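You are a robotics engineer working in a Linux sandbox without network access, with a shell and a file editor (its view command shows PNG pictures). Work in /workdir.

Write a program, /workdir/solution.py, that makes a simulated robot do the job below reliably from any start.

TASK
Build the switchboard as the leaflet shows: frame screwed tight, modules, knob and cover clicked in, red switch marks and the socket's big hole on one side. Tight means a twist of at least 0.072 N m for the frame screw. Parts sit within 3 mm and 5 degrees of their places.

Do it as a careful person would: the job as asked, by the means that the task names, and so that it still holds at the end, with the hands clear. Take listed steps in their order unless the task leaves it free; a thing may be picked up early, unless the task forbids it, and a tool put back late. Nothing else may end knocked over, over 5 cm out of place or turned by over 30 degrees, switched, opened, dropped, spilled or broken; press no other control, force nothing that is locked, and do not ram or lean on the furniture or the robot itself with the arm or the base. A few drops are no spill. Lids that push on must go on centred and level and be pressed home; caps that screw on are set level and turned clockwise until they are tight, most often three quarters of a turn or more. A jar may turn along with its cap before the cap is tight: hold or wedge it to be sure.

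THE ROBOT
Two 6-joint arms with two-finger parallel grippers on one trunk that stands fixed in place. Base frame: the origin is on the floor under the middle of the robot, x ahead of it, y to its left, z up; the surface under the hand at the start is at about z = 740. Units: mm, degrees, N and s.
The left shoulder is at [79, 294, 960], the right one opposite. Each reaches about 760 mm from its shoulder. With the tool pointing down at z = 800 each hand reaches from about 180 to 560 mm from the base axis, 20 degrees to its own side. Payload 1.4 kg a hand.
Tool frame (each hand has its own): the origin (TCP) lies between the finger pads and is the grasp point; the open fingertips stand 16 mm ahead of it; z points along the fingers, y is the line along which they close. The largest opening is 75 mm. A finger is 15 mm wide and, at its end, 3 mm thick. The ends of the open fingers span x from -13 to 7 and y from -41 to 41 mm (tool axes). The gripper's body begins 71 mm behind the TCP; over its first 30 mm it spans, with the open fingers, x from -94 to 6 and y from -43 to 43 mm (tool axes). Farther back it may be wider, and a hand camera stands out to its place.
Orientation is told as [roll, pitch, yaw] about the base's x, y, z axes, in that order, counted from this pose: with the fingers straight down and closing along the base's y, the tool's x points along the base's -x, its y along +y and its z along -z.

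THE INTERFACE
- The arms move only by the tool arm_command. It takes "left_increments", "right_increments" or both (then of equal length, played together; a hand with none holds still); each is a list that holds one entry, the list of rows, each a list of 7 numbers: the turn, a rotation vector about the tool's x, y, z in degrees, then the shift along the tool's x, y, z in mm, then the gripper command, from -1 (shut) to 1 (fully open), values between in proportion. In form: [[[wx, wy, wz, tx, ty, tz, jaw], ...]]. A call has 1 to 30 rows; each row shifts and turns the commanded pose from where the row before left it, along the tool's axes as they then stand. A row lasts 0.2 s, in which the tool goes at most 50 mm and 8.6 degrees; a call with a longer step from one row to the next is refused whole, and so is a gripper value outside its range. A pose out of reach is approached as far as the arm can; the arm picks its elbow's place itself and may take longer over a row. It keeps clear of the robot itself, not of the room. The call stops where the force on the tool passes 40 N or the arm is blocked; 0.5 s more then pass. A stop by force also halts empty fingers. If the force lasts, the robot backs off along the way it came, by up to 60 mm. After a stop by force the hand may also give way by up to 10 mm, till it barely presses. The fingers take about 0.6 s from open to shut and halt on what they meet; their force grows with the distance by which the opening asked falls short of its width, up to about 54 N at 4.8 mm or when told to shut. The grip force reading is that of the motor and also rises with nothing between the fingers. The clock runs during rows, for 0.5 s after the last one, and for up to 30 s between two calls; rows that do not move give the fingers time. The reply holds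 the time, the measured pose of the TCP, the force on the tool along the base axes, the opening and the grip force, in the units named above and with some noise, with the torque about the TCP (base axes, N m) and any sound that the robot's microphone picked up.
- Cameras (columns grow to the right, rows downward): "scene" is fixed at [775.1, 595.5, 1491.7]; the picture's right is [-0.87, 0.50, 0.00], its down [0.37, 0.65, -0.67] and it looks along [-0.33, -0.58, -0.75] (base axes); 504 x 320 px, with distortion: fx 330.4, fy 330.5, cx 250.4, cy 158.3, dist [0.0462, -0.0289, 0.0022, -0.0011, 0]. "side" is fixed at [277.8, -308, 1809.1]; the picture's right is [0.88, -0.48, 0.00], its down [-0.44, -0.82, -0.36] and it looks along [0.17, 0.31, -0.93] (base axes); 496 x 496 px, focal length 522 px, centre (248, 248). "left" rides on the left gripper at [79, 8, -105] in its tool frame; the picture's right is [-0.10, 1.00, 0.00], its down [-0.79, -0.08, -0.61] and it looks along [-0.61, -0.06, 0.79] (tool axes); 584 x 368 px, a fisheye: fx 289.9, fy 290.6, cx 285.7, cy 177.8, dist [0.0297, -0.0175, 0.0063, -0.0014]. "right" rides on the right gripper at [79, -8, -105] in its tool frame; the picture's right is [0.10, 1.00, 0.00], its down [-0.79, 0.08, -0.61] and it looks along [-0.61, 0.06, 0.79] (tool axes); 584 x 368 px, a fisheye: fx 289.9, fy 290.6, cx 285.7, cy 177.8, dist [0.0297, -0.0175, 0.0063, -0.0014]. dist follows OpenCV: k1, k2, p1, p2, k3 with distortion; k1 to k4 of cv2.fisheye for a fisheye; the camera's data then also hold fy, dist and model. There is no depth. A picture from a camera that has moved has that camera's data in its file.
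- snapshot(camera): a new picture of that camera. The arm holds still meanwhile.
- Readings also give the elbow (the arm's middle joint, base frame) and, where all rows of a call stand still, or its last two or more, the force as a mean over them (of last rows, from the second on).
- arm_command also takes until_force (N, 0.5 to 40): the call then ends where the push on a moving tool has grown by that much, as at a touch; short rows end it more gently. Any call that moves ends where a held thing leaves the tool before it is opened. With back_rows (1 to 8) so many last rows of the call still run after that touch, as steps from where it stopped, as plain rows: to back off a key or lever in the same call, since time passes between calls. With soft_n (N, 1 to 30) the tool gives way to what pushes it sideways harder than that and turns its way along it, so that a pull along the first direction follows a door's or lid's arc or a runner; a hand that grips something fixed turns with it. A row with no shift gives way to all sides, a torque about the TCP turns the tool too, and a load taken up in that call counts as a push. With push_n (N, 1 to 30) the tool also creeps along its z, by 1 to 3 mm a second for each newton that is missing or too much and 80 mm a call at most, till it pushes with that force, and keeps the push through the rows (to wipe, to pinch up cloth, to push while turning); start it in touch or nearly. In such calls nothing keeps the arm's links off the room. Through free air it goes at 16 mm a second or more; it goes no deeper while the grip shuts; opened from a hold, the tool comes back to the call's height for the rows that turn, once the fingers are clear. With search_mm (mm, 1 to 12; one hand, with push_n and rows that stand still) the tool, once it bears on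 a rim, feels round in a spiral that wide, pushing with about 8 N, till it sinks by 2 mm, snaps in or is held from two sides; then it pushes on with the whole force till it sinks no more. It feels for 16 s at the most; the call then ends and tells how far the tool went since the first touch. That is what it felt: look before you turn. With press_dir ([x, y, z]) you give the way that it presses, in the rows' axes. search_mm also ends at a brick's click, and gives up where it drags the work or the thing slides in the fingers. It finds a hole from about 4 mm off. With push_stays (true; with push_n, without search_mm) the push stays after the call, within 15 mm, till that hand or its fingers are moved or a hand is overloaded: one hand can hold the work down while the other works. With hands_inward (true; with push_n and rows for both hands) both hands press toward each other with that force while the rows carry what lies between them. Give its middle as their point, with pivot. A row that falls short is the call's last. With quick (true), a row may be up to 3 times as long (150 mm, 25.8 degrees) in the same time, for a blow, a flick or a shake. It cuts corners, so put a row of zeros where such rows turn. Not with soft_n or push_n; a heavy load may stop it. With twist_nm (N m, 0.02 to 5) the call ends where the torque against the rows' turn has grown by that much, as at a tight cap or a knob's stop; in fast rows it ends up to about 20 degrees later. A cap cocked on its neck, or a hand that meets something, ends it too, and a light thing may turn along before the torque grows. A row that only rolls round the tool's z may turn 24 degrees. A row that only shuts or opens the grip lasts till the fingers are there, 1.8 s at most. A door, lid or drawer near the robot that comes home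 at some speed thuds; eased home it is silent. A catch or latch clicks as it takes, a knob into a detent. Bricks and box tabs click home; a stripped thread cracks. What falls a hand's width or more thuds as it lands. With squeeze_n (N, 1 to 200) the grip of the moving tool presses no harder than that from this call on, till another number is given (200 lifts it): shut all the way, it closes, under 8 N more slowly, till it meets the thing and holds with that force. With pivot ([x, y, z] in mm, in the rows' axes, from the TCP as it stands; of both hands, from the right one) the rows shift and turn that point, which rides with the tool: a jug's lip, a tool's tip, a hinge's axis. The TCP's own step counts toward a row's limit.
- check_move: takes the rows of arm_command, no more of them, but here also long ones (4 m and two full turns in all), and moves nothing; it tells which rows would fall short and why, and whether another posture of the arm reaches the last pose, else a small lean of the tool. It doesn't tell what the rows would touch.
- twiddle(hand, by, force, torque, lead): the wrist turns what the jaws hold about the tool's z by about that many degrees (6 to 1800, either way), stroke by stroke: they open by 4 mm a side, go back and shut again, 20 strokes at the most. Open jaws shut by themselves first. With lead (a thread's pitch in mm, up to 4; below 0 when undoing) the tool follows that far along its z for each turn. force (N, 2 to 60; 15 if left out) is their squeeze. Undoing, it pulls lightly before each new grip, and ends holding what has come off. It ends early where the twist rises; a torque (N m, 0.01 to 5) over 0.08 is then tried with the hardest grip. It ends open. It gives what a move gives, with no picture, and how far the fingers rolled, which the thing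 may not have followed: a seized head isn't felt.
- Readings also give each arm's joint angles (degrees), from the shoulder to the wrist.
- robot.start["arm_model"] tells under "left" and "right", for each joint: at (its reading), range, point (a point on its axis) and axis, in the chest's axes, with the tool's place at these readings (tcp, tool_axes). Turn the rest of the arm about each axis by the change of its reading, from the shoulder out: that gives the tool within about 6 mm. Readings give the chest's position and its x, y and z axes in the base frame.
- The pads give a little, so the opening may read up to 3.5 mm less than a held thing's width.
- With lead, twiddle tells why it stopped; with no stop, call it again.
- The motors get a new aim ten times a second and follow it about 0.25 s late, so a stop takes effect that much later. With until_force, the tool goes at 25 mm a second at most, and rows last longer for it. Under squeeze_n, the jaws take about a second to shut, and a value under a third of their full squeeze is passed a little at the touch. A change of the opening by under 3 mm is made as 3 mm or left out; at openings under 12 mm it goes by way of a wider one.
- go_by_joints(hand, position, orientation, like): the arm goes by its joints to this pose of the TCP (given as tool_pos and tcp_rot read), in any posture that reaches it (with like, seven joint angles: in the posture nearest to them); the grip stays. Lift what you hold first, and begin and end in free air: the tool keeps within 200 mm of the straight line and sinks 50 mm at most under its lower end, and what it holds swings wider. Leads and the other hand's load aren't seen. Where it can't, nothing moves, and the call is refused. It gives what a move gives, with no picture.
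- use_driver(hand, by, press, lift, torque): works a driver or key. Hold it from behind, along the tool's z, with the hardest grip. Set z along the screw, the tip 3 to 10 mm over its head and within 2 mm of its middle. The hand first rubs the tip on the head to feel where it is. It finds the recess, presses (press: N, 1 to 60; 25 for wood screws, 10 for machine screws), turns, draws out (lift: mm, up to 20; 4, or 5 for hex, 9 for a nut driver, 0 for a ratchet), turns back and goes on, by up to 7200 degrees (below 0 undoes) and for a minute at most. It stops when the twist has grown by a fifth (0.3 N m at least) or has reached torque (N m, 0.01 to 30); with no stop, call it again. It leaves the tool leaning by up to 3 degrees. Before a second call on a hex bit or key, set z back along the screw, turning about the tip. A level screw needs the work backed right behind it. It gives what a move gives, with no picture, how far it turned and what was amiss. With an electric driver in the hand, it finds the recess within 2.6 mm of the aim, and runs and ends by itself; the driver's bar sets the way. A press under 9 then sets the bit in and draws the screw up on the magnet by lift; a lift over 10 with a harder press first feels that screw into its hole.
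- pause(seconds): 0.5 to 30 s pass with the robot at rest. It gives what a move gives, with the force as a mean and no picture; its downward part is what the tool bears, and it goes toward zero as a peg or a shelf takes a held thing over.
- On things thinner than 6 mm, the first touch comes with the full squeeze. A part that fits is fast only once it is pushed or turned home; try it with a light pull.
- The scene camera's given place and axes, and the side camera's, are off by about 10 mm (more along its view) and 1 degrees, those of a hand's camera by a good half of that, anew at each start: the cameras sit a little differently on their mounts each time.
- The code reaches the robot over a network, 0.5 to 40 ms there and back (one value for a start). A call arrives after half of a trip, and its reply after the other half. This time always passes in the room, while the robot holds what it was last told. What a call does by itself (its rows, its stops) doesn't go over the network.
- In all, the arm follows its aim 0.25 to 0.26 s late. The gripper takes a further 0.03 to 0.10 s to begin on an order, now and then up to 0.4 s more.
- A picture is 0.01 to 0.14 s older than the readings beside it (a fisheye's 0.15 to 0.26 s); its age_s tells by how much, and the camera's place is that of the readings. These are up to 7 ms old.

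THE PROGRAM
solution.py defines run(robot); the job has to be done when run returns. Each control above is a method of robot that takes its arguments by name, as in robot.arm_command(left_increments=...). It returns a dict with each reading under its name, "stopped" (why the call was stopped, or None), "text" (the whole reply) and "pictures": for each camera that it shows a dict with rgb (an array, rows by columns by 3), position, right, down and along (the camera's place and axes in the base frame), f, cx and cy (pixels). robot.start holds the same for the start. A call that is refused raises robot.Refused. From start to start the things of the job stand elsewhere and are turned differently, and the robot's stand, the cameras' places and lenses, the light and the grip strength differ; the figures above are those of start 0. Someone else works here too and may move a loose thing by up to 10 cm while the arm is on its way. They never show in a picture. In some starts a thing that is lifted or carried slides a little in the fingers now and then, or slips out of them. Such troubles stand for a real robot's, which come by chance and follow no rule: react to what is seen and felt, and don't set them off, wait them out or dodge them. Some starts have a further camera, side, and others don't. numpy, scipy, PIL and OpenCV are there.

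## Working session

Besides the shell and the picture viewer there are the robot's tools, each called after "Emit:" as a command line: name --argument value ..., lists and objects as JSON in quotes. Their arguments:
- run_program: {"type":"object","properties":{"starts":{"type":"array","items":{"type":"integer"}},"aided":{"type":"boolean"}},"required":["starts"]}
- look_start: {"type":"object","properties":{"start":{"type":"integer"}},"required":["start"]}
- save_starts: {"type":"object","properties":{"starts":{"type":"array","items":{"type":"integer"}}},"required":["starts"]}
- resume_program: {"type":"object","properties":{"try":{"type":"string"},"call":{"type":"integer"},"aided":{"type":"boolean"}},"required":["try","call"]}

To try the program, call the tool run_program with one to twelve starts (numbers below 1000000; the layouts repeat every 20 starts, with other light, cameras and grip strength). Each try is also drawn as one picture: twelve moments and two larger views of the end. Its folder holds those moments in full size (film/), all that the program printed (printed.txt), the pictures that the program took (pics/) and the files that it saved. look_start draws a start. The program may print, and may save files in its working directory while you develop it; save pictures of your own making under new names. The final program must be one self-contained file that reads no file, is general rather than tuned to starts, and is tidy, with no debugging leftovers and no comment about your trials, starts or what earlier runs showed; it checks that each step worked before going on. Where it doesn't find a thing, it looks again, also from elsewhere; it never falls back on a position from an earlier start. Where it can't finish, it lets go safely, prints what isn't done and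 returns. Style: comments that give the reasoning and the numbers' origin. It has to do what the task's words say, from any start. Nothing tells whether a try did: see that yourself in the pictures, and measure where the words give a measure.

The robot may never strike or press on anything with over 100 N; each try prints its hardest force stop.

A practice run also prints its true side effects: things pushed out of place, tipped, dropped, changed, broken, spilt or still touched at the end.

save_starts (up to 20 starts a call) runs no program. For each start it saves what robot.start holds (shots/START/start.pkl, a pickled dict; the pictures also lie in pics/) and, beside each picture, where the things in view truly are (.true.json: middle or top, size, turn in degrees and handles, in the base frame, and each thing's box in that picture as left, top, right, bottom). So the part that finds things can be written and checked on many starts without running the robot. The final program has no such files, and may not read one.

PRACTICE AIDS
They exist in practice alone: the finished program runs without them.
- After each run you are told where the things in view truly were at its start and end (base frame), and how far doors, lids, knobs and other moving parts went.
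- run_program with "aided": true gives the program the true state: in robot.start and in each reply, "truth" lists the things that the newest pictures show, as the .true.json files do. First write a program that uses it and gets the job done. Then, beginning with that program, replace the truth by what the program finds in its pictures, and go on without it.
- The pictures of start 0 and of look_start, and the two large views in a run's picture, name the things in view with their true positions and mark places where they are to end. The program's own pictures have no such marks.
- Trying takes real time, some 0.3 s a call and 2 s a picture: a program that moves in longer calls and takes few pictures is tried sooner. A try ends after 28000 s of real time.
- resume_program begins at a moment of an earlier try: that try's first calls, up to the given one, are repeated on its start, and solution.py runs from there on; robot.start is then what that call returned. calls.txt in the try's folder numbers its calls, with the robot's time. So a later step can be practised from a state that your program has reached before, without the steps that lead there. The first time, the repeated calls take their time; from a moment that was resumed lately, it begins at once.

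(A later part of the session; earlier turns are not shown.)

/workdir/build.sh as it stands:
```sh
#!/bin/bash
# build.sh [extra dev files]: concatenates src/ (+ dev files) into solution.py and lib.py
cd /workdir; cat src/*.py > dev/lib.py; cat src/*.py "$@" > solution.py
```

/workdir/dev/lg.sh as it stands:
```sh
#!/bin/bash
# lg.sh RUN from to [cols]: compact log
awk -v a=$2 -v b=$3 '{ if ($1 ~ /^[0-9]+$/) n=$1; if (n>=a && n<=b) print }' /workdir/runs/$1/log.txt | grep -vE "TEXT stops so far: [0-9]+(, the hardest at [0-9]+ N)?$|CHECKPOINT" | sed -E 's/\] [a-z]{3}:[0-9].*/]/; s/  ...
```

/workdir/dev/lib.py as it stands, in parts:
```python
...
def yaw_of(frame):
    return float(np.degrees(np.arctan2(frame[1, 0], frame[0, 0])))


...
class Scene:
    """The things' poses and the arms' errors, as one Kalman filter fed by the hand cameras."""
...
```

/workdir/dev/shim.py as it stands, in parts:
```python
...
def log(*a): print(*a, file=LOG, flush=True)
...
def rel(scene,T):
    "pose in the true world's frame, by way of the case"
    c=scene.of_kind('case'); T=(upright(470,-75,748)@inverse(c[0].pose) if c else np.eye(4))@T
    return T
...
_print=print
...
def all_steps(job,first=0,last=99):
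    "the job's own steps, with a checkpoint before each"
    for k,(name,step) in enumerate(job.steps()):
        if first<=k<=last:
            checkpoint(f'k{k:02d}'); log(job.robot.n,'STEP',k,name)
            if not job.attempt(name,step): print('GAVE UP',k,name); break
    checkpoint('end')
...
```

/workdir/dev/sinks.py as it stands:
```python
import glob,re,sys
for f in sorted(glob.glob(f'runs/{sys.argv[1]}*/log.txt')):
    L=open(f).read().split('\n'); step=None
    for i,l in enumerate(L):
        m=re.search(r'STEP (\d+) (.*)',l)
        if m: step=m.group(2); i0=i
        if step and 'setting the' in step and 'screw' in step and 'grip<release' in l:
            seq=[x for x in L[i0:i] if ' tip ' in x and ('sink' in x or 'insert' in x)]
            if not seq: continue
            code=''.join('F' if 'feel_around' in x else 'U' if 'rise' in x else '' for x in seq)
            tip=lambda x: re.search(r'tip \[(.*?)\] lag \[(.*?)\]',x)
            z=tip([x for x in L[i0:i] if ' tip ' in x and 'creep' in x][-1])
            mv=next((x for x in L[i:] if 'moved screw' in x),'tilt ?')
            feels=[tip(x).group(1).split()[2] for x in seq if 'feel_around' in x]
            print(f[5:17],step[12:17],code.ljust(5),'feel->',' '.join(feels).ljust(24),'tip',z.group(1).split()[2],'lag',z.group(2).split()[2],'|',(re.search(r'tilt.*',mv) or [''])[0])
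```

Emit:
run_program --starts '[203,43,110,19]' --aided true

```text
start 203: the program ran to its end; ended at 389 s after 293 calls; force stops 0; side effects: none; picture: runs/063_start203/film.png
truly, at the start (base frame, mm): module frame middle [575.0, -75.0, 763.0], turned -90.0 degrees; frame screw middle [625.0, -305.0, 759.0], turned -90.0 degrees; frame screw middle [625.0, -345.0, 759.0], turned -90.0 degrees; fuse module middle [460.0, 145.0, 765.0], turned -90.0 degrees; indicator module middle [460.0, 265.0, 765.0], turned -90.0 degrees; switch module middle [550.0, 145.0, 765.0], turned -90.0 degrees; switch module middle [550.0, 205.0, 765.0], turned -90.0 degrees; switch module middle [550.0, 265.0, 765.0], turned -90.0 degrees; switch module middle [640.0, 205.0, 765.0], turned -90.0 degrees; bell module middle [460.0, 205.0, 765.0], turned -90.0 degrees; dimmer module middle [460.0, -310.0, 768.0], turned -90.0 degrees; socket module middle [460.0, -395.0, 763.0], turned -90.0 degrees; dimmer knob middle [545.0, -310.0, 756.0], turned -90.0 degrees; cover plate middle [680.0, -75.0, 763.0], turned -90.0 degrees; switchboard case middle [470.0, -75.0, 768.0], turned -90.0 degrees; yellow t-shirt middle [549.0, 492.0, 772.0], its own corners (two of the hem, then the upper outer ends) [[545.0, 571.0, 741.0], [553.0, 499.0, 741.0], [451.0, 443.0, 741.0], [626.0, 547.0, 741.0]], the middle of its top edge [526.0, 408.0, 745.0], 20% lying open
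truly, at the end (base frame, mm): module frame middle [470.0, -74.0, 787.0], turned -90.0 degrees; frame screw middle [471.0, 73.0, 789.0], turned -85.0 degrees; fuse module middle [460.0, 145.0, 765.0], turned -90.0 degrees; indicator module middle [460.0, 265.0, 765.0], turned -90.0 degrees; switch module middle [550.0, 145.0, 765.0], turned -90.0 degrees; switch module middle [550.0, 205.0, 765.0], turned -90.0 degrees; switch module middle [550.0, 265.0, 765.0], turned -90.0 degrees; switch module middle [640.0, 205.0, 765.0], turned -90.0 degrees; bell module middle [460.0, 205.0, 765.0], turned -90.0 degrees; dimmer module middle [460.0, -310.0, 768.0], turned -90.0 degrees; socket module middle [460.0, -395.0, 763.0], turned -90.0 degrees; dimmer knob middle [545.0, -310.0, 756.0], turned -90.0 degrees; cover plate middle [680.0, -75.0, 763.0], turned -90.0 degrees; yellow t-shirt middle [549.0, 492.0, 772.0], its own corners (two of the hem, then the upper outer ends) [[545.0, 571.0, 741.0], [553.0, 499.0, 741.0], [451.0, 443.0, 741.0], [626.0, 547.0, 741.0]], the middle of its top edge [526.0, 408.0, 745.0], 20% lying open; switchboard case middle [470.0, -75.0, 768.0], turned -90.0 degrees; cross screwdriver middle [620.0, -410.0, 763.0], turned 180.0 degrees
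2 L-90/0/79
3 L-178/0/79, L93/0/78, L4/0/78, L-85/0/78, L-85/0/78
4 R-89/0/79
5 R-177/0/79, R94/0/78, R5/0/78, R-83/0/78, R-83/0/78
293 real 856 s

start 43: the program ran to its end; ended at 377 s after 291 calls; force stops 1, the hardest at 40 N; side effects: none; picture: runs/063_start43/film.png
truly, at the start (base frame, mm): module frame middle [575.0, -75.0, 763.0], turned -90.0 degrees; frame screw middle [625.0, -305.0, 759.0], turned -90.0 degrees; frame screw middle [625.0, -345.0, 759.0], turned -90.0 degrees; fuse module middle [460.0, 145.0, 765.0], turned -90.0 degrees; indicator module middle [460.0, 265.0, 765.0], turned -90.0 degrees; switch module middle [550.0, 145.0, 765.0], turned -90.0 degrees; switch module middle [550.0, 205.0, 765.0], turned -90.0 degrees; switch module middle [550.0, 265.0, 765.0], turned -90.0 degrees; switch module middle [640.0, 205.0, 765.0], turned -90.0 degrees; bell module middle [460.0, 205.0, 765.0], turned -90.0 degrees; dimmer module middle [460.0, -310.0, 768.0], turned -90.0 degrees; socket module middle [460.0, -395.0, 763.0], turned -90.0 degrees; dimmer knob middle [545.0, -310.0, 756.0], turned -90.0 degrees; cover plate middle [680.0, -75.0, 763.0], turned -90.0 degrees; yellow t-shirt middle [549.0, 492.0, 772.0], its own corners (two of the hem, then the upper outer ends) [[545.0, 571.0, 741.0], [553.0, 499.0, 741.0], [451.0, 443.0, 741.0], [626.0, 547.0, 741.0]], the middle of its top edge [526.0, 408.0, 745.0], 20% lying open; cross screwdriver middle [620.0, -410.0, 763.0], turned -180.0 degrees
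truly, at the end (base frame, mm): module frame middle [469.0, -76.0, 787.0], turned -90.0 degrees; frame screw middle [470.0, 73.0, 789.0], turned -85.0 degrees; fuse module middle [460.0, 145.0, 765.0], turned -90.0 degrees; indicator module middle [460.0, 265.0, 765.0], turned -90.0 degrees; switch module middle [550.0, 145.0, 765.0], turned -90.0 degrees; switch module middle [550.0, 205.0, 765.0], turned -90.0 degrees; switch module middle [626.0, 282.0, 765.0], turned -89.0 degrees; switch module middle [640.0, 205.0, 765.0], turned -90.0 degrees; bell module middle [460.0, 205.0, 765.0], turned -90.0 degrees; dimmer module middle [460.0, -310.0, 768.0], turned -90.0 degrees; socket module middle [460.0, -395.0, 763.0], turned -90.0 degrees; dimmer knob middle [545.0, -310.0, 756.0], turned -90.0 degrees; cover plate middle [680.0, -75.0, 763.0], turned -90.0 degrees; yellow t-shirt middle [549.0, 492.0, 772.0], its own corners (two of the hem, then the upper outer ends) [[545.0, 571.0, 741.0], [553.0, 499.0, 741.0], [451.0, 443.0, 741.0], [626.0, 547.0, 741.0]], the middle of its top edge [526.0, 408.0, 745.0], 20% lying open; switchboard case middle [470.0, -75.0, 768.0], turned -90.0 degrees; cross screwdriver middle [620.0, -410.0, 763.0], turned 180.0 degrees
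2 L-91/0/79
3 L-179/0/79, L92/0/78, L3/0/78, L-85/0/78, L-85/0/78
4 R-90/0/79
5 R-179/0/79, R92/0/78, R4/0/78, R-84/0/78, R-84/0/78
291 real 944 s

start 110: the program ran to its end; ended at 443 s after 357 calls; force stops 0; side effects: none; picture: runs/063_start110/film.png
truly, at the start (base frame, mm): module frame middle [575.0, -75.0, 763.0], turned -90.0 degrees; fuse module middle [460.0, 145.0, 765.0], turned -90.0 degrees; indicator module middle [460.0, 265.0, 765.0], turned -90.0 degrees; switch module middle [550.0, 145.0, 765.0], turned -90.0 degrees; switch module middle [550.0, 205.0, 765.0], turned -90.0 degrees; switch module middle [550.0, 265.0, 765.0], turned -90.0 degrees; switch module middle [640.0, 205.0, 765.0], turned -90.0 degrees; bell module middle [460.0, 205.0, 765.0], turned -90.0 degrees; dimmer module middle [460.0, -310.0, 768.0], turned -90.0 degrees; socket module middle [460.0, -395.0, 763.0], turned -90.0 degrees; dimmer knob middle [545.0, -310.0, 756.0], turned -90.0 degrees; cover plate middle [680.0, -75.0, 763.0], turned -90.0 degrees; switchboard case middle [470.0, -75.0, 768.0], turned -90.0 degrees; switchboard board middle [570.0, -75.0, 749.0], turned -90.0 degrees; yellow t-shirt middle [549.0, 492.0, 772.0], its own corners (two of the hem, then the upper outer ends) [[545.0, 571.0, 741.0], [553.0, 499.0, 741.0], [451.0, 443.0, 741.0], [626.0, 547.0, 741.0]], the middle of its top edge [526.0, 408.0, 745.0], 20% lying open
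truly, at the end (base frame, mm): module frame middle [469.0, -74.0, 787.0], turned -90.0 degrees; frame screw middle [470.0, 74.0, 789.0], turned -83.0 degrees; fuse module middle [460.0, 145.0, 765.0], turned -90.0 degrees; indicator module middle [460.0, 265.0, 765.0], turned -90.0 degrees; switch module middle [550.0, 145.0, 765.0], turned -90.0 degrees; switch module middle [550.0, 205.0, 765.0], turned -90.0 degrees; switch module middle [550.0, 265.0, 765.0], turned -90.0 degrees; switch module middle [640.0, 205.0, 765.0], turned -90.0 degrees; bell module middle [460.0, 205.0, 765.0], turned -90.0 degrees; dimmer module middle [460.0, -310.0, 768.0], turned -90.0 degrees; socket module middle [460.0, -395.0, 763.0], turned -90.0 degrees; dimmer knob middle [545.0, -310.0, 756.0], turned -90.0 degrees; cover plate middle [680.0, -75.0, 763.0], turned -90.0 degrees; switchboard case middle [470.0, -74.0, 768.0], turned -90.0 degrees; cross screwdriver middle [620.0, -410.0, 763.0], turned -180.0 degrees; yellow t-shirt middle [549.0, 492.0, 772.0], its own corners (two of the hem, then the upper outer ends) [[545.0, 571.0, 741.0], [553.0, 499.0, 741.0], [451.0, 443.0, 741.0], [626.0, 547.0, 741.0]], the middle of its top edge [526.0, 408.0, 745.0], 20% lying open
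90 Trouble with setting the left screw: the right arm does not reach [492.0, 67.0, 847.0]
2 L-93/0/79
3 L-178/0/79, L93/0/78, L5/0/78, L-83/0/78, L-83/0/78
4 R-89/0/79
5 R-178/0/79, R93/0/78, R5/0/78, R-84/0/78, R-84/0/78
357 real 1014 s

start 19: the program ran to its end; ended at 419 s after 328 calls; force stops 0; side effects: none; picture: runs/063_start19/film.png
truly, at the start (base frame, mm): module frame middle [575.0, -75.0, 763.0], turned -90.0 degrees; fuse module middle [460.0, 145.0, 765.0], turned -90.0 degrees; indicator module middle [460.0, 265.0, 765.0], turned -90.0 degrees; switch module middle [550.0, 145.0, 765.0], turned -90.0 degrees; switch module middle [550.0, 205.0, 765.0], turned -90.0 degrees; switch module middle [550.0, 265.0, 765.0], turned -90.0 degrees; switch module middle [640.0, 205.0, 765.0], turned -90.0 degrees; bell module middle [460.0, 205.0, 765.0], turned -90.0 degrees; dimmer module middle [460.0, -310.0, 768.0], turned -90.0 degrees; socket module middle [460.0, -395.0, 763.0], turned -90.0 degrees; dimmer knob middle [545.0, -310.0, 756.0], turned -90.0 degrees; cover plate middle [680.0, -75.0, 763.0], turned -90.0 degrees; switchboard case middle [470.0, -75.0, 768.0], turned -90.0 degrees; yellow t-shirt middle [549.0, 492.0, 772.0], its own corners (two of the hem, then the upper outer ends) [[545.0, 571.0, 741.0], [553.0, 499.0, 741.0], [451.0, 443.0, 741.0], [626.0, 547.0, 741.0]], the middle of its top edge [526.0, 408.0, 745.0], 20% lying open; switchboard board middle [570.0, -75.0, 749.0], turned -90.0 degrees
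truly, at the end (base frame, mm): module frame middle [471.0, -75.0, 787.0], turned -90.0 degrees; frame screw middle [471.0, 73.0, 789.0], turned -83.0 degrees; fuse module middle [460.0, 145.0, 765.0], turned -90.0 degrees; indicator module middle [460.0, 265.0, 765.0], turned -90.0 degrees; switch module middle [550.0, 145.0, 765.0], turned -90.0 degrees; switch module middle [550.0, 205.0, 765.0], turned -90.0 degrees; switch module middle [550.0, 265.0, 765.0], turned -90.0 degrees; switch module middle [640.0, 205.0, 765.0], turned -90.0 degrees; bell module middle [460.0, 205.0, 765.0], turned -90.0 degrees; dimmer module middle [460.0, -310.0, 768.0], turned -90.0 degrees; socket module middle [460.0, -395.0, 763.0], turned -90.0 degrees; dimmer knob middle [545.0, -310.0, 756.0], turned -90.0 degrees; cover plate middle [680.0, -75.0, 763.0], turned -90.0 degrees; yellow t-shirt middle [549.0, 492.0, 772.0], its own corners (two of the hem, then the upper outer ends) [[545.0, 571.0, 741.0], [553.0, 499.0, 741.0], [451.0, 443.0, 741.0], [626.0, 547.0, 741.0]], the middle of its top edge [526.0, 408.0, 745.0], 20% lying open; switchboard case middle [470.0, -75.0, 768.0], turned -90.0 degrees; cross screwdriver middle [620.0, -410.0, 763.0], turned 180.0 degrees
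2 L-90/0/79
3 L-177/0/79, L94/0/78, L6/0/78, L-83/0/78, L-83/0/78
4 R-90/5/109, R-90/0/79
5 R-178/0/79, R93/0/78, R4/0/78, R-85/0/78, R-85/0/78
328 real 943 s
```

```bash
cd /workdir; grep -n TEXT runs/063_start43/log.txt | cut -c1-260 | head; n=$(grep TEXT runs/063_start43/log.txt | head -1 | cut -d' ' -f1); dev/lg.sh 063_start43 $((n-7)) $((n+5)) 170; echo; dev/lg.sh 063_start110 85 93 170; python3 dev/sinks.py 063; sed -n '/def forward(self, joints, error/,/def send/p' solution.py
```

```text
137:114    TEXT stopped in row 6 (right hand): the force on the tool passed its limit at 40 N (the readings are from after the stop); the commanded pose is now the measured one
107 r 1 [468.4 71.9 795.5] lag [-0.9 0.6 -0.2] F [7.2 6.8 -1.1] w 7.8 miss [0 -0.6 -2.3] creep
108 r 1 [467.5 72.2 794.4] lag [0.1 0.8 3.2] F [4.2 2.6 -0.3] w 7.8 miss [-1 -0.2 -3.4] creep
109 r 1 [468 73.1 792.2] lag [0.6 0.1 2.1] F [6 5.9 1.9] w 7.8 miss [-0.6 0.6 1.1] creep
110 r 1 [468.4 72.2 791.5] lag [0.7 0.4 -0.1] F [-4.3 -5 0.8] w 7.8 miss [-0.1 -0.3 2.2] creep
111 r 1 [469.5 73.3 791.6] lag [-0.2 -0.4 -2.4] F [-0.7 -0.2 2.3] w 7.8 miss [0.9 0.8 2.3] creep
112 r 1 [469.7 72.1 792] lag [-1.5 0 -2.9] F [3.8 5.9 0.5] w 7.8 miss [1.2 -0.4 0.4] sink
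114 TEXT stopped in row 6 (right hand): the force on the tool passed its limit at 40 N (the readings are from after the stop); the commanded pose is now the measured one
114 r 60 [470.6 74.4 796] lag [-6 -5.1 -14.2] F [6.1 6.3 0.6] w 7.8 feel_around<sink
115 r 2 [470.3 74.1 791.9] lag [-1.7 -1.6 -2.7] F [4.4 4.7 3.1] w 7.8 miss [1.7 1.6 2.6] creep
116 r 1 [470.3 73.9 791.9] lag [-3.4 -2.9 -5.4] F [9.4 9.4 1.9] w 7.8 miss [1.6 1.2 2.6] creep
117 r 1 [470.5 73.4 792] lag [-1.4 -0.5 -2.1] F [-5.1 -5.9 -1.2] w 7.8 ease<release
118 r 3 [470.1 73.7 791.8] lag [-1 -0.8 -1.8] F [2.5 2.2 1] w 17.8 grip<release
119 r 5 [469.5 73 819.4] lag [0.4 0.6 5.5] F [-2.6 -1.6 -0.9] w 17.8 move<rise

85 r 4 [621.1 -305.1 779.2] lag [0.8 -0.3 6.9] F [3.9 0.1 -0.8] w 7.7 move<rise
86 r 1 [621.3 -305.1 779.7] lag [0.6 -0.3 6.5] F [1.4 -0.5 -1.8] w 7.7 rest<rise
87 LOOK right [0.4 -0.2 0.1 0 -0 0]
 held screw 0.68 dgrip [1.9 0.4 1.2 0.5 -6.6 0.1] [624.3 -304.8 766.1][0.5 -5.8 5.7] true [624, -305, 777] y-90 t2 z [765, 788]
88 r 2 [622.3 -305.1 845.9] lag [-1.3 -0.3 2.8] F [-3.7 0.2 -1.5] w 7.7 move<go
89 r 13 [461.3 64.3 848.4] lag [-0.2 0.8 0.2] F [1.4 -0.8 -0.2] w 7.7 move<go
90 r 1 [461.3 63.9 835.3] lag [-0.3 1.1 1.8] F [6.3 6.2 -0.6] w 7.7 move<go
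90 PRINT Trouble with setting the left screw: the right arm does not reach [492, 67, 847]
91 r 3 [453.2 55.2 851.5] lag [1.2 1.4 3.8] F [5.3 4.7 1.9] w 7.7 miss [-16.4 -15.4 22.5] move<rise
92 r 1 [452.8 54.9 851.2] lag [1.5 1.7 4.2] F [5.1 4.2 0.9] w 7.7 rest<rise
93 r 13 [611.1 -304.9 848.4] lag [-0.1 -1.3 0.2] F [-6.9 0.9 -0.2] w 7.7 move<go
063_start110 left        feel->                          tip 761.5 lag -4.3 | tilt 0 z [748.0, 770.0]
063_start110 left  F     feel-> 790.9                    tip 790.7 lag -11.4 | tilt 0 z [779.0, 801.0]
063_start110 right F     feel-> 792.8                    tip 792.8 lag -9.6 | tilt 0 z [779.0, 801.0]
063_start19/ left  F     feel-> 792.                     tip 791.5 lag -13.2 | tilt 0 z [779.0, 801.0]
063_start19/ right FUU   feel-> 804.6                    tip 791.3 lag -8.2 | tilt 0 z [779.0, 801.0]
063_start203 left  F     feel-> 791.7                    tip 791.6 lag -13.2 | tilt 0 z [779.0, 801.0]
063_start203 right F     feel-> 792.5                    tip 792.1 lag -11.1 | tilt 0 z [779.0, 801.0]
063_start43/ left  F     feel-> 796.                     tip 791.9 lag -5.4 | tilt 0 z [779.0, 801.0]
063_start43/ right       feel->                          tip 791.3 lag -1.2 | tilt 0 z [778.0, 800.0]
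    def forward(self, joints, error=None):
        """As Chain.forward, but for the true tool."""
        error = self.error if error is None else error
        reading, gains = self.chain.forward(joints)
        true_joints = joints + error[OFFSETS]
        true_joints[1:4] -= error[SAG] * gains[2, 1:4] / 7  # 7 mm a degree: a lever of 400 mm
        tool, gains = self.chain.forward(true_joints)
        foot = pose(self.chain.points[0])
        tool = moved(foot, error[FOOT]) @ inverse(foot) @ tool
        return moved(tool, error[TOOL] + error[LOCAL] * self.nearness(reading)), gains

    @property
    def pose(self):
        return self.forward(self.joints)[0]

    def camera_gains(self):
        """How the camera's pose changes with each number in error."""
        camera = self.pose @ self.mount
        return np.stack([
            between(camera, self.forward(self.joints, self.error + 0.01 * step)[0] @ self.mount)
            for step in np.eye(len(self.error))], 1) / 0.01

    def joints_for(self, goal):
        """The joint readings at that true pose, or None if it is out of easy reach."""
        joints, miss = self.chain.solve(goal, forward=self.forward)
        room = np.minimum(joints - self.chain.low, self.chain.high - joints)
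        return joints if miss < 0.1 and room.min() > 2 else None

    def outward(self, goal, length):
        """That pose, moved level away from the arm's foot."""
        away = (goal[:3, 3] - self.chain.points[0]) * [1, 1, 0]
        return pose(away * length / norm(away)) @ goal

    def has_room(self, goal, margin=12.0):
        """Whether the goal is in reach, with a margin for what later looks may show."""
        return self.joints_for(self.outward(goal, margin)) is not None

    def drawn_in(self, goal):
        """A pose in free air, drawn toward the arm's foot as far as its reach demands."""
        nearer = (self.outward(goal, -length) for length in range(0, 150, 10))
        return next((tool for tool in nearer if self.joints_for(tool) is not None), goal)

    def reading_for(self, goal):
        joints = self.joints_for(goal)
        if joints is None:
            raise Trouble(f'the {self.name} arm does not reach {goal[:3, 3].round().tolist()}')
        return self.chain.forward(joints)[0]

    # -- moving

    def send(self, aims, **options):
```

```bash
cd /workdir && ./build.sh && cp solution.py old/solution_064.py && rm -rf old/src_064 && cp -r src old/src_064 && python3 -m py_compile solution.py && python3 -m pyflakes solution.py 2>&1 | head; sed -n 1,32p solution.py; sed -n '/^# The leaflet.s steps/,/^class Turning/p' solution.py; sed -n '/^class Job/,/def attempt/p' solution.py;  sed -n '/    def set_screw/,/# -- the push fits/p' solution.py
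```

```text
python3.13: No module named pyflakes
"""Build the switchboard of the leaflet with two soft arms and their hand cameras.

The arms' readings are off by millimetres and degrees, while the parts have about a millimetre
of play.  So each picture of a hand camera is matched with the edges of the parts' shapes, which
corrects the arm's pose and the parts' poses together; the last millimetre is felt for.  The
order is the leaflet's: frame, two screws, the modules from left to right, knob, cover.
"""
import re
from collections import namedtuple
from functools import partial
from itertools import product

import cv2
import numpy as np
from scipy.spatial import ConvexHull
from scipy.spatial.transform import Rotation


class Trouble(Exception):
    """A step did not work out; the text says what was seen or felt."""


# A picture that shows too little can also make a fit fail in its arithmetic.
TROUBLES = (Trouble, ArithmeticError, LookupError, ValueError)

# ----------------------------------------------------------------------------
# Poses: 4 x 4 matrices, in mm and degrees
# ----------------------------------------------------------------------------

FINGERS_DOWN = np.diag([-1.0, 1.0, -1.0])  # the tool's axes at roll = pitch = yaw = 0


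# The leaflet's steps
# ----------------------------------------------------------------------------

# The modules in the leaflet's order, and the middles of their slots along the frame.
LAYOUT = [('fuse', 125), ('indicator', 100), ('switch', 75), ('switch', 50), ('switch', 25),
          ('switch', 0), ('bell', -25), ('dimmer', -62.5), ('socket', -112.5)]
CASE_RIM = 40.0
SCREW_DEPTH = 12.5  # a loose screw sinks this far into the frame, and then has 5 mm to go
STROKE = 210.0      # degrees; the wrist rolls 118 each way
STROKES = 16        # at a pitch of 0.8 mm, the 5 mm take eleven
TWIST = 0.09        # N m: a quarter more than tight
FIRM_STROKES = 3    # against slipping pads: the first gains some 20 degrees, the others a few
ATTEMPTS, PRESSES = 4, 3
# The height of what the fingers press on, where it is not a module's cap.
PRESS_HEIGHTS = {'switch': 33.5, 'knob': 14.3, 'cover': COVER_TOP}

ASKEW = spread(0.6, 0.4, 3, 1, 3, 0.5)         # a module that is part way in its slot
SEATED = spread(0.5, 0.5, 0.5, 0.4, 0.4, 0.3)  # a part that has snapped in


def nearer_way(seat, part):
    """A seat that takes a part either way round, turned as is nearer to the part's pose."""
    return seat @ upright(0, 0, 0, 180 * (abs(between(seat, part)[5]) > 90))


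class Turning:
class Job(Handling):
    """The steps of the leaflet."""

    waiting = None    # a part that has been set on its place, but has not snapped in yet
    snaps_before = 0  # how many had been heard when it was taken

    def steps(self):
        """What is to be done, in order.  A step that went wrong can be taken again."""
        screws = [('left', 1), ('right', -1)]
        steps = [('finding the parts', self.survey), ('seating the frame', self.seat_frame)]
        for name, side in screws:
            steps += [(f'setting the {name} screw', partial(self.set_screw, side)),
                      (f'starting the {name} screw', partial(self.start_screw, side))]
        steps += [(f'tightening the {name} screw', partial(self.tighten, side))
                  for name, side in screws]
        steps += [(f'fitting the {kind} in slot {number}', partial(self.fit_module, kind, y))
                  for number, (kind, y) in enumerate(LAYOUT, 1)]
        return steps + [('fitting the knob', self.fit_knob), ('fitting the cover', self.fit_cover)]

    def attempt(self, name, step):
    def set_screw(self, side):
        """Stand a screw in its hole, by its head."""
        # The screws are too small to be searched for, but they stand in a block.
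        if len(self.scene.of_kind('screw')) == sum(part.kind == 'screw' for part in self.built):
            block = self.loose('block').pose
            for y in 20, -20:
                self.scene.put(Thing('screw', upright(*apply(block, (0, y, 0)))),
                               spread(1, 1, 0.5, 1, 1, 0.1))
        screw = self.loose('screw')
        arm, grip = self.choose(self.nearer_first(screw.pose),
                                [grasp(-1.5, 0, 14.5, lean) for lean in LEANS],
                                screw.pose, self.hole(side))
        self.pick(arm, screw, grip, 9)
        self.insert(arm, lambda: self.hole(side), 6)
        # Under the frame comes the hole in the case; feeling for it draws the frame in line.
        # Its rim is only 3 mm above its thread, so the screw is felt about wherever it stops.
        self.sink(arm, self.hole(side), SCREW_DEPTH + 2)
        self.mount(arm, raised(self.hole(side), -SCREW_DEPTH), spread(0.5, 0.5, 2, 1, 1, 0.1))

    def start_screw(self, side):
        """Give a screw its first turn, before anything shakes the frame."""
        turning = Turning(self, side)
        turning.come_down()
        # A screw that has swung in the fingers leans in its hole, clear of the thread.  The pads
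        # right it only across their faces, so they take it anew after each quarter turn.
        for _ in range(4):
            turning.stroke(90)
        self.withdraw(turning.arm)

    def tighten(self, side):
        """Turn a screw down until it is tight, and feel that its head lies on the frame."""
        turning = Turning(self, side)
        turning.come_down()
        # Friction in the wrist can feign a stop on twist, so a slow stroke must confirm it.
        for _ in range(STROKES):
            if turning.stroke(STROKE, twist_nm=TWIST) and turning.stroke(45, 3, twist_nm=TWIST):
                break
        # The twist is read from the motors, and may be off by half.  So the pads serve as a
        # clutch: they slip at about 0.14 N m, which is twice tight and does not strip the thread.
        for _ in range(FIRM_STROKES):
            turning.stroke(45, 3)
        gap = turning.head_gap()  # a cocked screw stops too, but higher up
        turning.screw.pose = raised(self.hole(side), max(gap, 0) - SCREW_SHANK)
        self.scene.put(turning.screw, SEATED)
        self.withdraw(turning.arm)
        if gap > 1.5:
            raise Trouble(f'the head stands {gap:.1f} mm over the frame')

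    # -- the push fits
```

Emit:
run_program --starts '[204,209,212,215]'

```text
start 204: the program ran to its end; ended at 2074 s after 1537 calls; force stops 2, the hardest at 44 N; side effects: none; picture: runs/064_start204/film.png
truly, at the start (base frame, mm): module frame middle [575.0, -75.0, 763.0], turned -90.0 degrees; fuse module middle [460.0, 145.0, 765.0], turned -90.0 degrees; indicator module middle [460.0, 265.0, 765.0], turned -90.0 degrees; switch module middle [550.0, 145.0, 765.0], turned -90.0 degrees; switch module middle [550.0, 205.0, 765.0], turned -90.0 degrees; switch module middle [550.0, 265.0, 765.0], turned -90.0 degrees; switch module middle [640.0, 205.0, 765.0], turned -90.0 degrees; bell module middle [460.0, 205.0, 765.0], turned -90.0 degrees; dimmer module middle [460.0, -310.0, 768.0], turned -90.0 degrees; socket module middle [460.0, -395.0, 763.0], turned -90.0 degrees; dimmer knob middle [545.0, -310.0, 756.0], turned -90.0 degrees; cover plate middle [680.0, -75.0, 763.0], turned -90.0 degrees; switchboard case middle [470.0, -75.0, 768.0], turned -90.0 degrees; yellow t-shirt middle [549.0, 492.0, 772.0], its own corners (two of the hem, then the upper outer ends) [[545.0, 571.0, 741.0], [553.0, 499.0, 741.0], [451.0, 443.0, 741.0], [626.0, 547.0, 741.0]], the middle of its top edge [526.0, 408.0, 745.0], 20% lying open; switchboard board middle [570.0, -75.0, 749.0], turned -90.0 degrees
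truly, at the end (base frame, mm): module frame middle [470.0, -74.0, 787.0], turned -90.0 degrees; frame screw middle [471.0, -222.0, 785.0], turned 24.0 degrees; fuse module middle [471.0, 51.0, 789.0], turned -90.0 degrees; indicator module middle [471.0, 26.0, 789.0], turned -90.0 degrees; switch module middle [471.0, 1.0, 790.0], turned -90.0 degrees; switch module middle [471.0, -24.0, 790.0], turned -90.0 degrees; switch module middle [470.0, -74.0, 789.0], turned -90.0 degrees; switch module middle [471.0, -49.0, 789.0], turned -90.0 degrees; bell module middle [470.0, -99.0, 789.0], turned -90.0 degrees; dimmer module middle [470.0, -137.0, 793.0], turned -90.0 degrees; socket module middle [470.0, -187.0, 788.0], turned -90.0 degrees; dimmer knob middle [470.0, -137.0, 811.0], turned -91.0 degrees; cover plate middle [470.0, -74.0, 798.0], turned -90.0 degrees; yellow t-shirt middle [549.0, 492.0, 772.0], its own corners (two of the hem, then the upper outer ends) [[545.0, 571.0, 741.0], [553.0, 499.0, 741.0], [451.0, 443.0, 741.0], [626.0, 547.0, 741.0]], the middle of its top edge [526.0, 408.0, 745.0], 20% lying open; switchboard case middle [471.0, -74.0, 768.0], turned -90.0 degrees; cross screwdriver middle [620.0, -409.0, 763.0], turned 180.0 degrees
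Trouble with fitting the fuse in slot 1: the fuse is no longer where it was
The switchboard is built.

start 209: the program ran to its end; ended at 1709 s after 1250 calls; force stops 0; side effects: none; picture: runs/064_start209/film.png
truly, at the start (base frame, mm): module frame middle [575.0, -75.0, 763.0], turned -90.0 degrees; fuse module middle [460.0, 145.0, 765.0], turned -90.0 degrees; indicator module middle [460.0, 265.0, 765.0], turned -90.0 degrees; switch module middle [550.0, 145.0, 765.0], turned -90.0 degrees; switch module middle [550.0, 205.0, 765.0], turned -90.0 degrees; switch module middle [550.0, 265.0, 765.0], turned -90.0 degrees; switch module middle [640.0, 205.0, 765.0], turned -90.0 degrees; bell module middle [460.0, 205.0, 765.0], turned -90.0 degrees; dimmer module middle [460.0, -310.0, 768.0], turned -90.0 degrees; socket module middle [460.0, -395.0, 763.0], turned -90.0 degrees; dimmer knob middle [545.0, -310.0, 756.0], turned -90.0 degrees; cover plate middle [680.0, -75.0, 763.0], turned -90.0 degrees; yellow t-shirt middle [549.0, 492.0, 772.0], its own corners (two of the hem, then the upper outer ends) [[545.0, 571.0, 741.0], [553.0, 499.0, 741.0], [451.0, 443.0, 741.0], [626.0, 547.0, 741.0]], the middle of its top edge [526.0, 408.0, 745.0], 20% lying open; cross screwdriver middle [620.0, -410.0, 763.0], turned -180.0 degrees
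truly, at the end (base frame, mm): module frame middle [471.0, -74.0, 787.0], turned -90.0 degrees; frame screw middle [470.0, -222.0, 785.0], turned -120.0 degrees; fuse module middle [471.0, 51.0, 789.0], turned -90.0 degrees; indicator module middle [472.0, 26.0, 789.0], turned -90.0 degrees; switch module middle [472.0, 1.0, 789.0], turned -90.0 degrees; switch module middle [472.0, -24.0, 789.0], turned -90.0 degrees; switch module middle [472.0, -74.0, 790.0], turned -90.0 degrees; switch module middle [472.0, -49.0, 790.0], turned -90.0 degrees; bell module middle [471.0, -99.0, 789.0], turned -90.0 degrees; dimmer module middle [460.0, -309.0, 768.0], turned -90.0 degrees; socket module middle [471.0, -136.0, 787.0], turned -90.0 degrees; dimmer knob middle [545.0, -310.0, 756.0], turned -90.0 degrees; cover plate middle [680.0, -75.0, 763.0], turned -90.0 degrees; yellow t-shirt middle [549.0, 492.0, 772.0], its own corners (two of the hem, then the upper outer ends) [[545.0, 571.0, 741.0], [553.0, 499.0, 741.0], [451.0, 443.0, 741.0], [626.0, 547.0, 741.0]], the middle of its top edge [526.0, 408.0, 745.0], 20% lying open; switchboard case middle [471.0, -74.0, 768.0], turned -90.0 degrees; cross screwdriver middle [620.0, -409.0, 763.0], turned 180.0 degrees
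Trouble with fitting the switch in slot 4: the switch is no longer where it was
Trouble with fitting the socket in slot 9: no arm reaches both the part and its place
Trouble with fitting the socket in slot 9: no arm reaches both the part and its place
Trouble with fitting the socket in slot 9: no arm reaches both the part and its place
Trouble with fitting the socket in slot 9: no arm reaches both the part and its place
Not done: fitting the socket in slot 9; fitting the knob; fitting the cover.

start 212: the program ran to its end; ended at 1832 s after 1391 calls; force stops 0; side effects: none; picture: runs/064_start212/film.png
truly, at the start (base frame, mm): module frame middle [575.0, -75.0, 763.0], turned -90.0 degrees; fuse module middle [460.0, 145.0, 765.0], turned -90.0 degrees; indicator module middle [460.0, 265.0, 765.0], turned -90.0 degrees; switch module middle [550.0, 145.0, 765.0], turned -90.0 degrees; switch module middle [550.0, 205.0, 765.0], turned -90.0 degrees; switch module middle [550.0, 265.0, 765.0], turned -90.0 degrees; switch module middle [640.0, 205.0, 765.0], turned -90.0 degrees; bell module middle [460.0, 205.0, 765.0], turned -90.0 degrees; dimmer module middle [460.0, -310.0, 768.0], turned -90.0 degrees; socket module middle [460.0, -395.0, 763.0], turned -90.0 degrees; dimmer knob middle [545.0, -310.0, 756.0], turned -90.0 degrees; cover plate middle [680.0, -75.0, 763.0], turned -90.0 degrees; switchboard case middle [470.0, -75.0, 768.0], turned -90.0 degrees; yellow t-shirt middle [549.0, 492.0, 772.0], its own corners (two of the hem, then the upper outer ends) [[545.0, 571.0, 741.0], [553.0, 499.0, 741.0], [451.0, 443.0, 741.0], [626.0, 547.0, 741.0]], the middle of its top edge [526.0, 408.0, 745.0], 20% lying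 open; switchboard board middle [570.0, -75.0, 749.0], turned -90.0 degrees; cross screwdriver middle [620.0, -410.0, 763.0], turned -180.0 degrees
truly, at the end (base frame, mm): module frame middle [471.0, -73.0, 787.0], turned -90.0 degrees; frame screw middle [470.0, -222.0, 785.0], turned -118.0 degrees; fuse module middle [471.0, 52.0, 789.0], turned -90.0 degrees; indicator module middle [471.0, 27.0, 789.0], turned -90.0 degrees; switch module middle [471.0, 2.0, 790.0], turned -90.0 degrees; switch module middle [471.0, -23.0, 790.0], turned -90.0 degrees; switch module middle [471.0, -73.0, 789.0], turned -90.0 degrees; switch module middle [471.0, -48.0, 790.0], turned -90.0 degrees; bell module middle [470.0, -98.0, 789.0], turned -90.0 degrees; dimmer module middle [470.0, -136.0, 793.0], turned -90.0 degrees; socket module middle [470.0, -186.0, 788.0], turned -90.0 degrees; dimmer knob middle [470.0, -136.0, 811.0], turned -91.0 degrees; cover plate middle [471.0, -73.0, 798.0], turned -90.0 degrees; yellow t-shirt middle [549.0, 492.0, 772.0], its own corners (two of the hem, then the upper outer ends) [[545.0, 571.0, 741.0], [553.0, 499.0, 741.0], [451.0, 443.0, 741.0], [626.0, 547.0, 741.0]], the middle of its top edge [526.0, 408.0, 745.0], 20% lying open; switchboard case middle [470.0, -74.0, 768.0], turned -90.0 degrees; cross screwdriver middle [620.0, -409.0, 763.0], turned 180.0 degrees
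Trouble with fitting the switch in slot 4: the switch is no longer where it was
The switchboard is built.

start 215: the program ran to its end; ended at 1770 s after 1348 calls; force stops 0; side effects: none; picture: runs/064_start215/film.png
truly, at the start (base frame, mm): module frame middle [575.0, -75.0, 763.0], turned -90.0 degrees; fuse module middle [460.0, 145.0, 765.0], turned -90.0 degrees; indicator module middle [460.0, 265.0, 765.0], turned -90.0 degrees; switch module middle [550.0, 145.0, 765.0], turned -90.0 degrees; switch module middle [550.0, 205.0, 765.0], turned -90.0 degrees; switch module middle [550.0, 265.0, 765.0], turned -90.0 degrees; switch module middle [640.0, 205.0, 765.0], turned -90.0 degrees; bell module middle [460.0, 205.0, 765.0], turned -90.0 degrees; dimmer module middle [460.0, -310.0, 768.0], turned -90.0 degrees; socket module middle [460.0, -395.0, 763.0], turned -90.0 degrees; dimmer knob middle [545.0, -310.0, 756.0], turned -90.0 degrees; cover plate middle [680.0, -75.0, 763.0], turned -90.0 degrees; yellow t-shirt middle [549.0, 492.0, 772.0], its own corners (two of the hem, then the upper outer ends) [[545.0, 571.0, 741.0], [553.0, 499.0, 741.0], [451.0, 443.0, 741.0], [626.0, 547.0, 741.0]], the middle of its top edge [526.0, 408.0, 745.0], 20% lying open; cross screwdriver middle [620.0, -410.0, 763.0], turned -180.0 degrees
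truly, at the end (base frame, mm): module frame middle [471.0, -74.0, 787.0], turned -90.0 degrees; frame screw middle [470.0, -222.0, 785.0], turned -125.0 degrees; fuse module middle [472.0, 51.0, 789.0], turned -90.0 degrees; indicator module middle [472.0, 26.0, 789.0], turned -90.0 degrees; switch module middle [471.0, 1.0, 789.0], turned -90.0 degrees; switch module middle [472.0, -24.0, 789.0], turned -90.0 degrees; switch module middle [471.0, -74.0, 789.0], turned -90.0 degrees; switch module middle [471.0, -49.0, 790.0], turned -90.0 degrees; bell module middle [471.0, -99.0, 789.0], turned -90.0 degrees; dimmer module middle [471.0, -136.0, 793.0], turned -90.0 degrees; socket module middle [471.0, -186.0, 788.0], turned -90.0 degrees; dimmer knob middle [471.0, -136.0, 811.0], turned -90.0 degrees; cover plate middle [471.0, -74.0, 798.0], turned -90.0 degrees; yellow t-shirt middle [549.0, 492.0, 772.0], its own corners (two of the hem, then the upper outer ends) [[545.0, 571.0, 741.0], [553.0, 499.0, 741.0], [451.0, 443.0, 741.0], [626.0, 547.0, 741.0]], the middle of its top edge [526.0, 408.0, 745.0], 20% lying open; switchboard case middle [470.0, -74.0, 768.0], turned -90.0 degrees; cross screwdriver middle [620.0, -410.0, 763.0], turned 180.0 degrees
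The switchboard is built.
```

```bash
cd /workdir; ls runs/064_start209/pics | grep png | head -14 | tr '\n' ' '; echo; ls runs/064_start209/pics | grep png | tail -26 | tr '\n' ' '; echo; cat dev/audit.py; python3 dev/audit.py 064_start204 064_start209 064_start212 064_start215; grep -v "arm_command$\|snapshot$" runs/064_start204/calls.txt | head -20
```

```text
000_left.png 000_right.png 000_scene.png 000_side.png 005_right.png 009_right.png 012_right.png 016_right.png 021_left.png 024_left.png 028_left.png 031_left.png 039_right.png 042_right.png 
789_left.png 795_left.png 811_left.png 817_left.png 820_left.png 829_left.png 836_left.png 839_left.png 856_left.png 863_right.png 879_right.png 886_left.png 894_left.png 899_left.png 902_left.png 911_left.png 917_left.png 920_left.png 935_left.png 942_right.png 958_right.png 966_left.png 969_left.png 978_left.png 984_left.png 987_left.png 
"audit.py RUN...: from calls.txt, the roll of every screw stroke (by its roll-back) and the presses"
import sys
for run in sys.argv[1:]:
    L=[l.split() for l in open(f'/workdir/runs/{run}/calls.txt')]
    t=[float(l[1]) for l in L]; d=[0]+[b-a for a,b in zip(t,t[1:])]
    snaps=[i for i,l in enumerate(L) if l[3]=='snapshot']
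    segs=[(a+1,d[a+1:b]) for a,b in zip(snaps,snaps[1:])]
    # tightening starts with two half rolls (about 4 s each), and ends with the touch check
    starts=[k+2 for k in range(len(segs)-1) if all(len(segs[j][1])==2 and 3.7<segs[j][1][0]<4.9 for j in (k,k+1)) and segs[k][0]>100]
    out=[]
    for k in starts:
        first=segs[k][0]; rolls=[]
        while len(segs[k][1])<=11 or not rolls or segs[k][1][-2]>6:
            rolls.append(round((segs[k][1][-2]-0.9)/5.6*210)); k+=1
        full=sum(r>195 for r in rolls)
        out.append(f'call {first}-{segs[k][0]}: {full} full + {[r for r in rolls if r<=195]}')
    rest=segs[k+1:]
    presses=[s for _,s in rest if len(s)>=9 and sum(0.85<x<1.25 for x in s[3:-3])>=3 and sum(x<0.85 for x in s[5:-3])<=1]
    print(run[-3:],' | '.join(out),'| presses',len(presses))
204 call 156-229: 0 full + [94, 101, 90, 98, 26, 8, 34, 19, 11, 34] | call 295-557: 4 full + [94, 94, 98, 94, 34, 4, 131, 135, 139, 56, 124, 56, 71, 52, 112, 52, 120, 49, 105, 49, 37, 4, 52, 49, 49] | call 353-557: 4 full + [139, 56, 124, 56, 71, 52, 112, 52, 120, 49, 105, 49, 37, 4, 52, 49, 49] | call 584-779: 5 full + [98, 49, 139, 49, 82, 49, 82, 52, 143, 49, 22, 4, 49, 49, 49] | presses 10
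209 call 159-232: 0 full + [105, 101, 94, 98, 26, 8, 41, 19, 8, 34] | call 266-454: 8 full + [94, 94, 94, 98, 26, 11, 120, 128, 116, 0, 49, 49, 49] | call 324-454: 8 full + [116, 0, 49, 49, 49] | call 481-611: 8 full + [143, 11, 49, 45, 52] | presses 10
212 call 137-210: 0 full + [94, 94, 98, 90, 22, 11, 30, 19, 8, 34] | call 249-437: 8 full + [94, 101, 98, 94, 22, 7, 120, 128, 113, 8, 49, 49, 49] | call 307-437: 8 full + [113, 8, 49, 49, 49] | call 464-594: 8 full + [139, 8, 49, 45, 49] | presses 11
215 call 133-206: 0 full + [98, 94, 101, 94, 22, 8, 30, 19, 8, 34] | call 245-433: 8 full + [98, 94, 94, 94, 26, 11, 135, 131, 169, 11, 45, 53, 45] | call 303-433: 8 full + [169, 11, 45, 53, 45] | call 460-590: 8 full + [146, 0, 53, 49, 53] | presses 11
```

View /workdir/runs/064_start209/film.png

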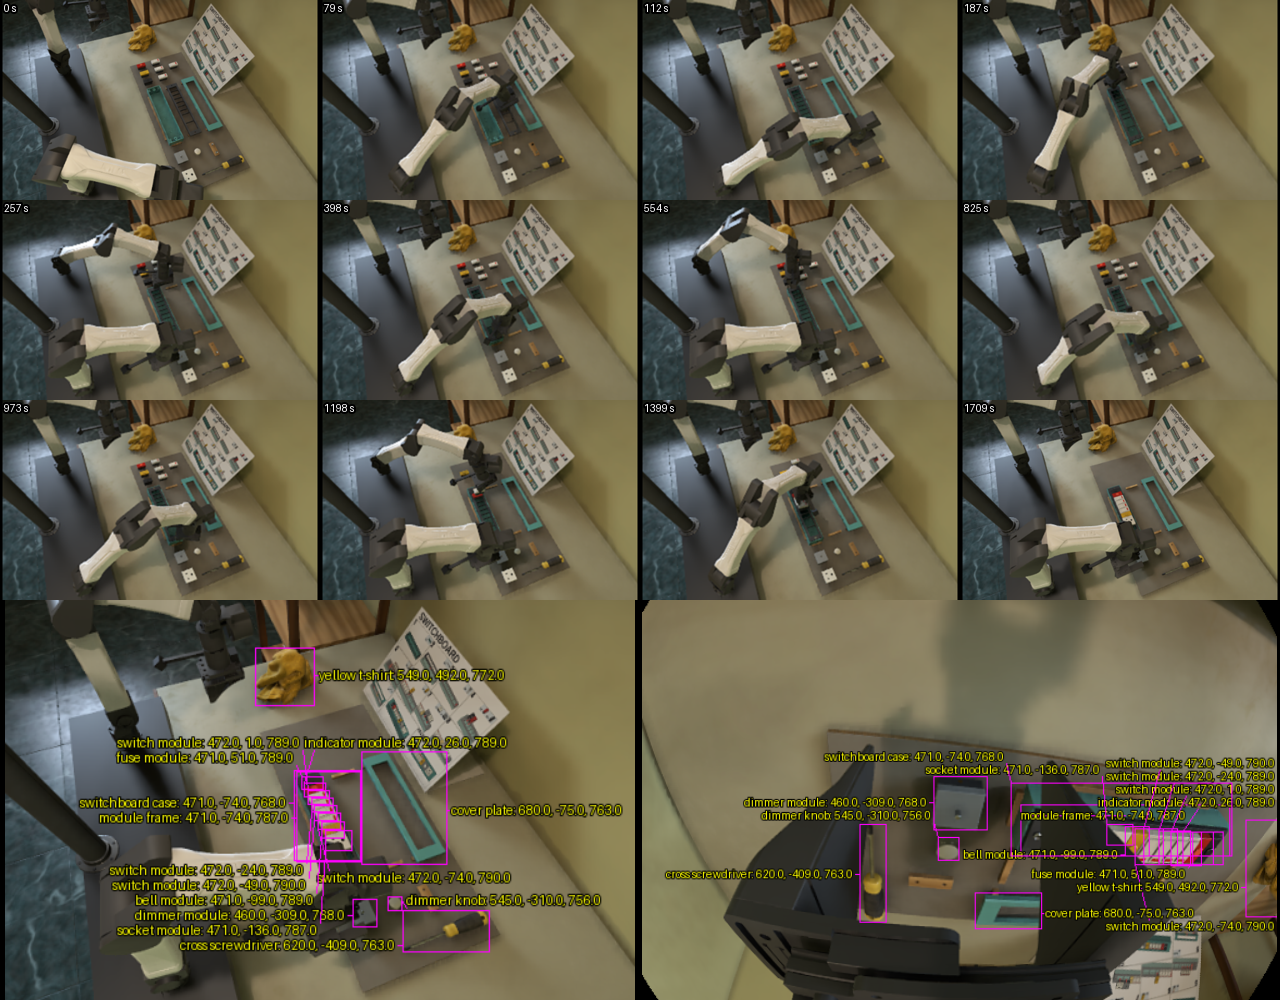

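```bash
cd /workdir && cat > dev/x.py <<'E'

RESUME=None
def steps(job):
    _spot=Scene.spot; _like=likeness
    def like(pictures,thing,scene):
        v=_like(pictures,thing,scene); log('   cand',thing.kind,rel(JOB.scene,thing.pose)[:3,3],'yaw %.0f q %.2f like %.2f'%(yaw_of(thing.pose),thing.quality,v)); return v
    globals()['likeness']=like
    def spot(self,pictures,wanted,rough=False):
        r=_spot(self,pictures,wanted,rough); log('SPOT',job.robot.n,wanted,'->',[(t.kind,rel(self,t.pose)[:2,3].round().tolist()) for t in r]); return r
    Scene.spot=spot
    all_steps(job,0,0)
    _print([(t.kind,*rel(job.scene,t.pose)[:2,3].round().tolist()) for t in job.scene.things])
E
./build.sh dev/shim.py dev/x.py; python3 - <<'E'
from PIL import Image
M=Image.new('RGB',(1168,736))
for i,n in enumerate(['005','009','012','016']): M.paste(Image.open(f'/workdir/runs/064_start209/pics/{n}_right.png'),(584*(i%2),368*(i//2)))
M.save('/workdir/dev/m.png')
E
```

```text
(no output)
```

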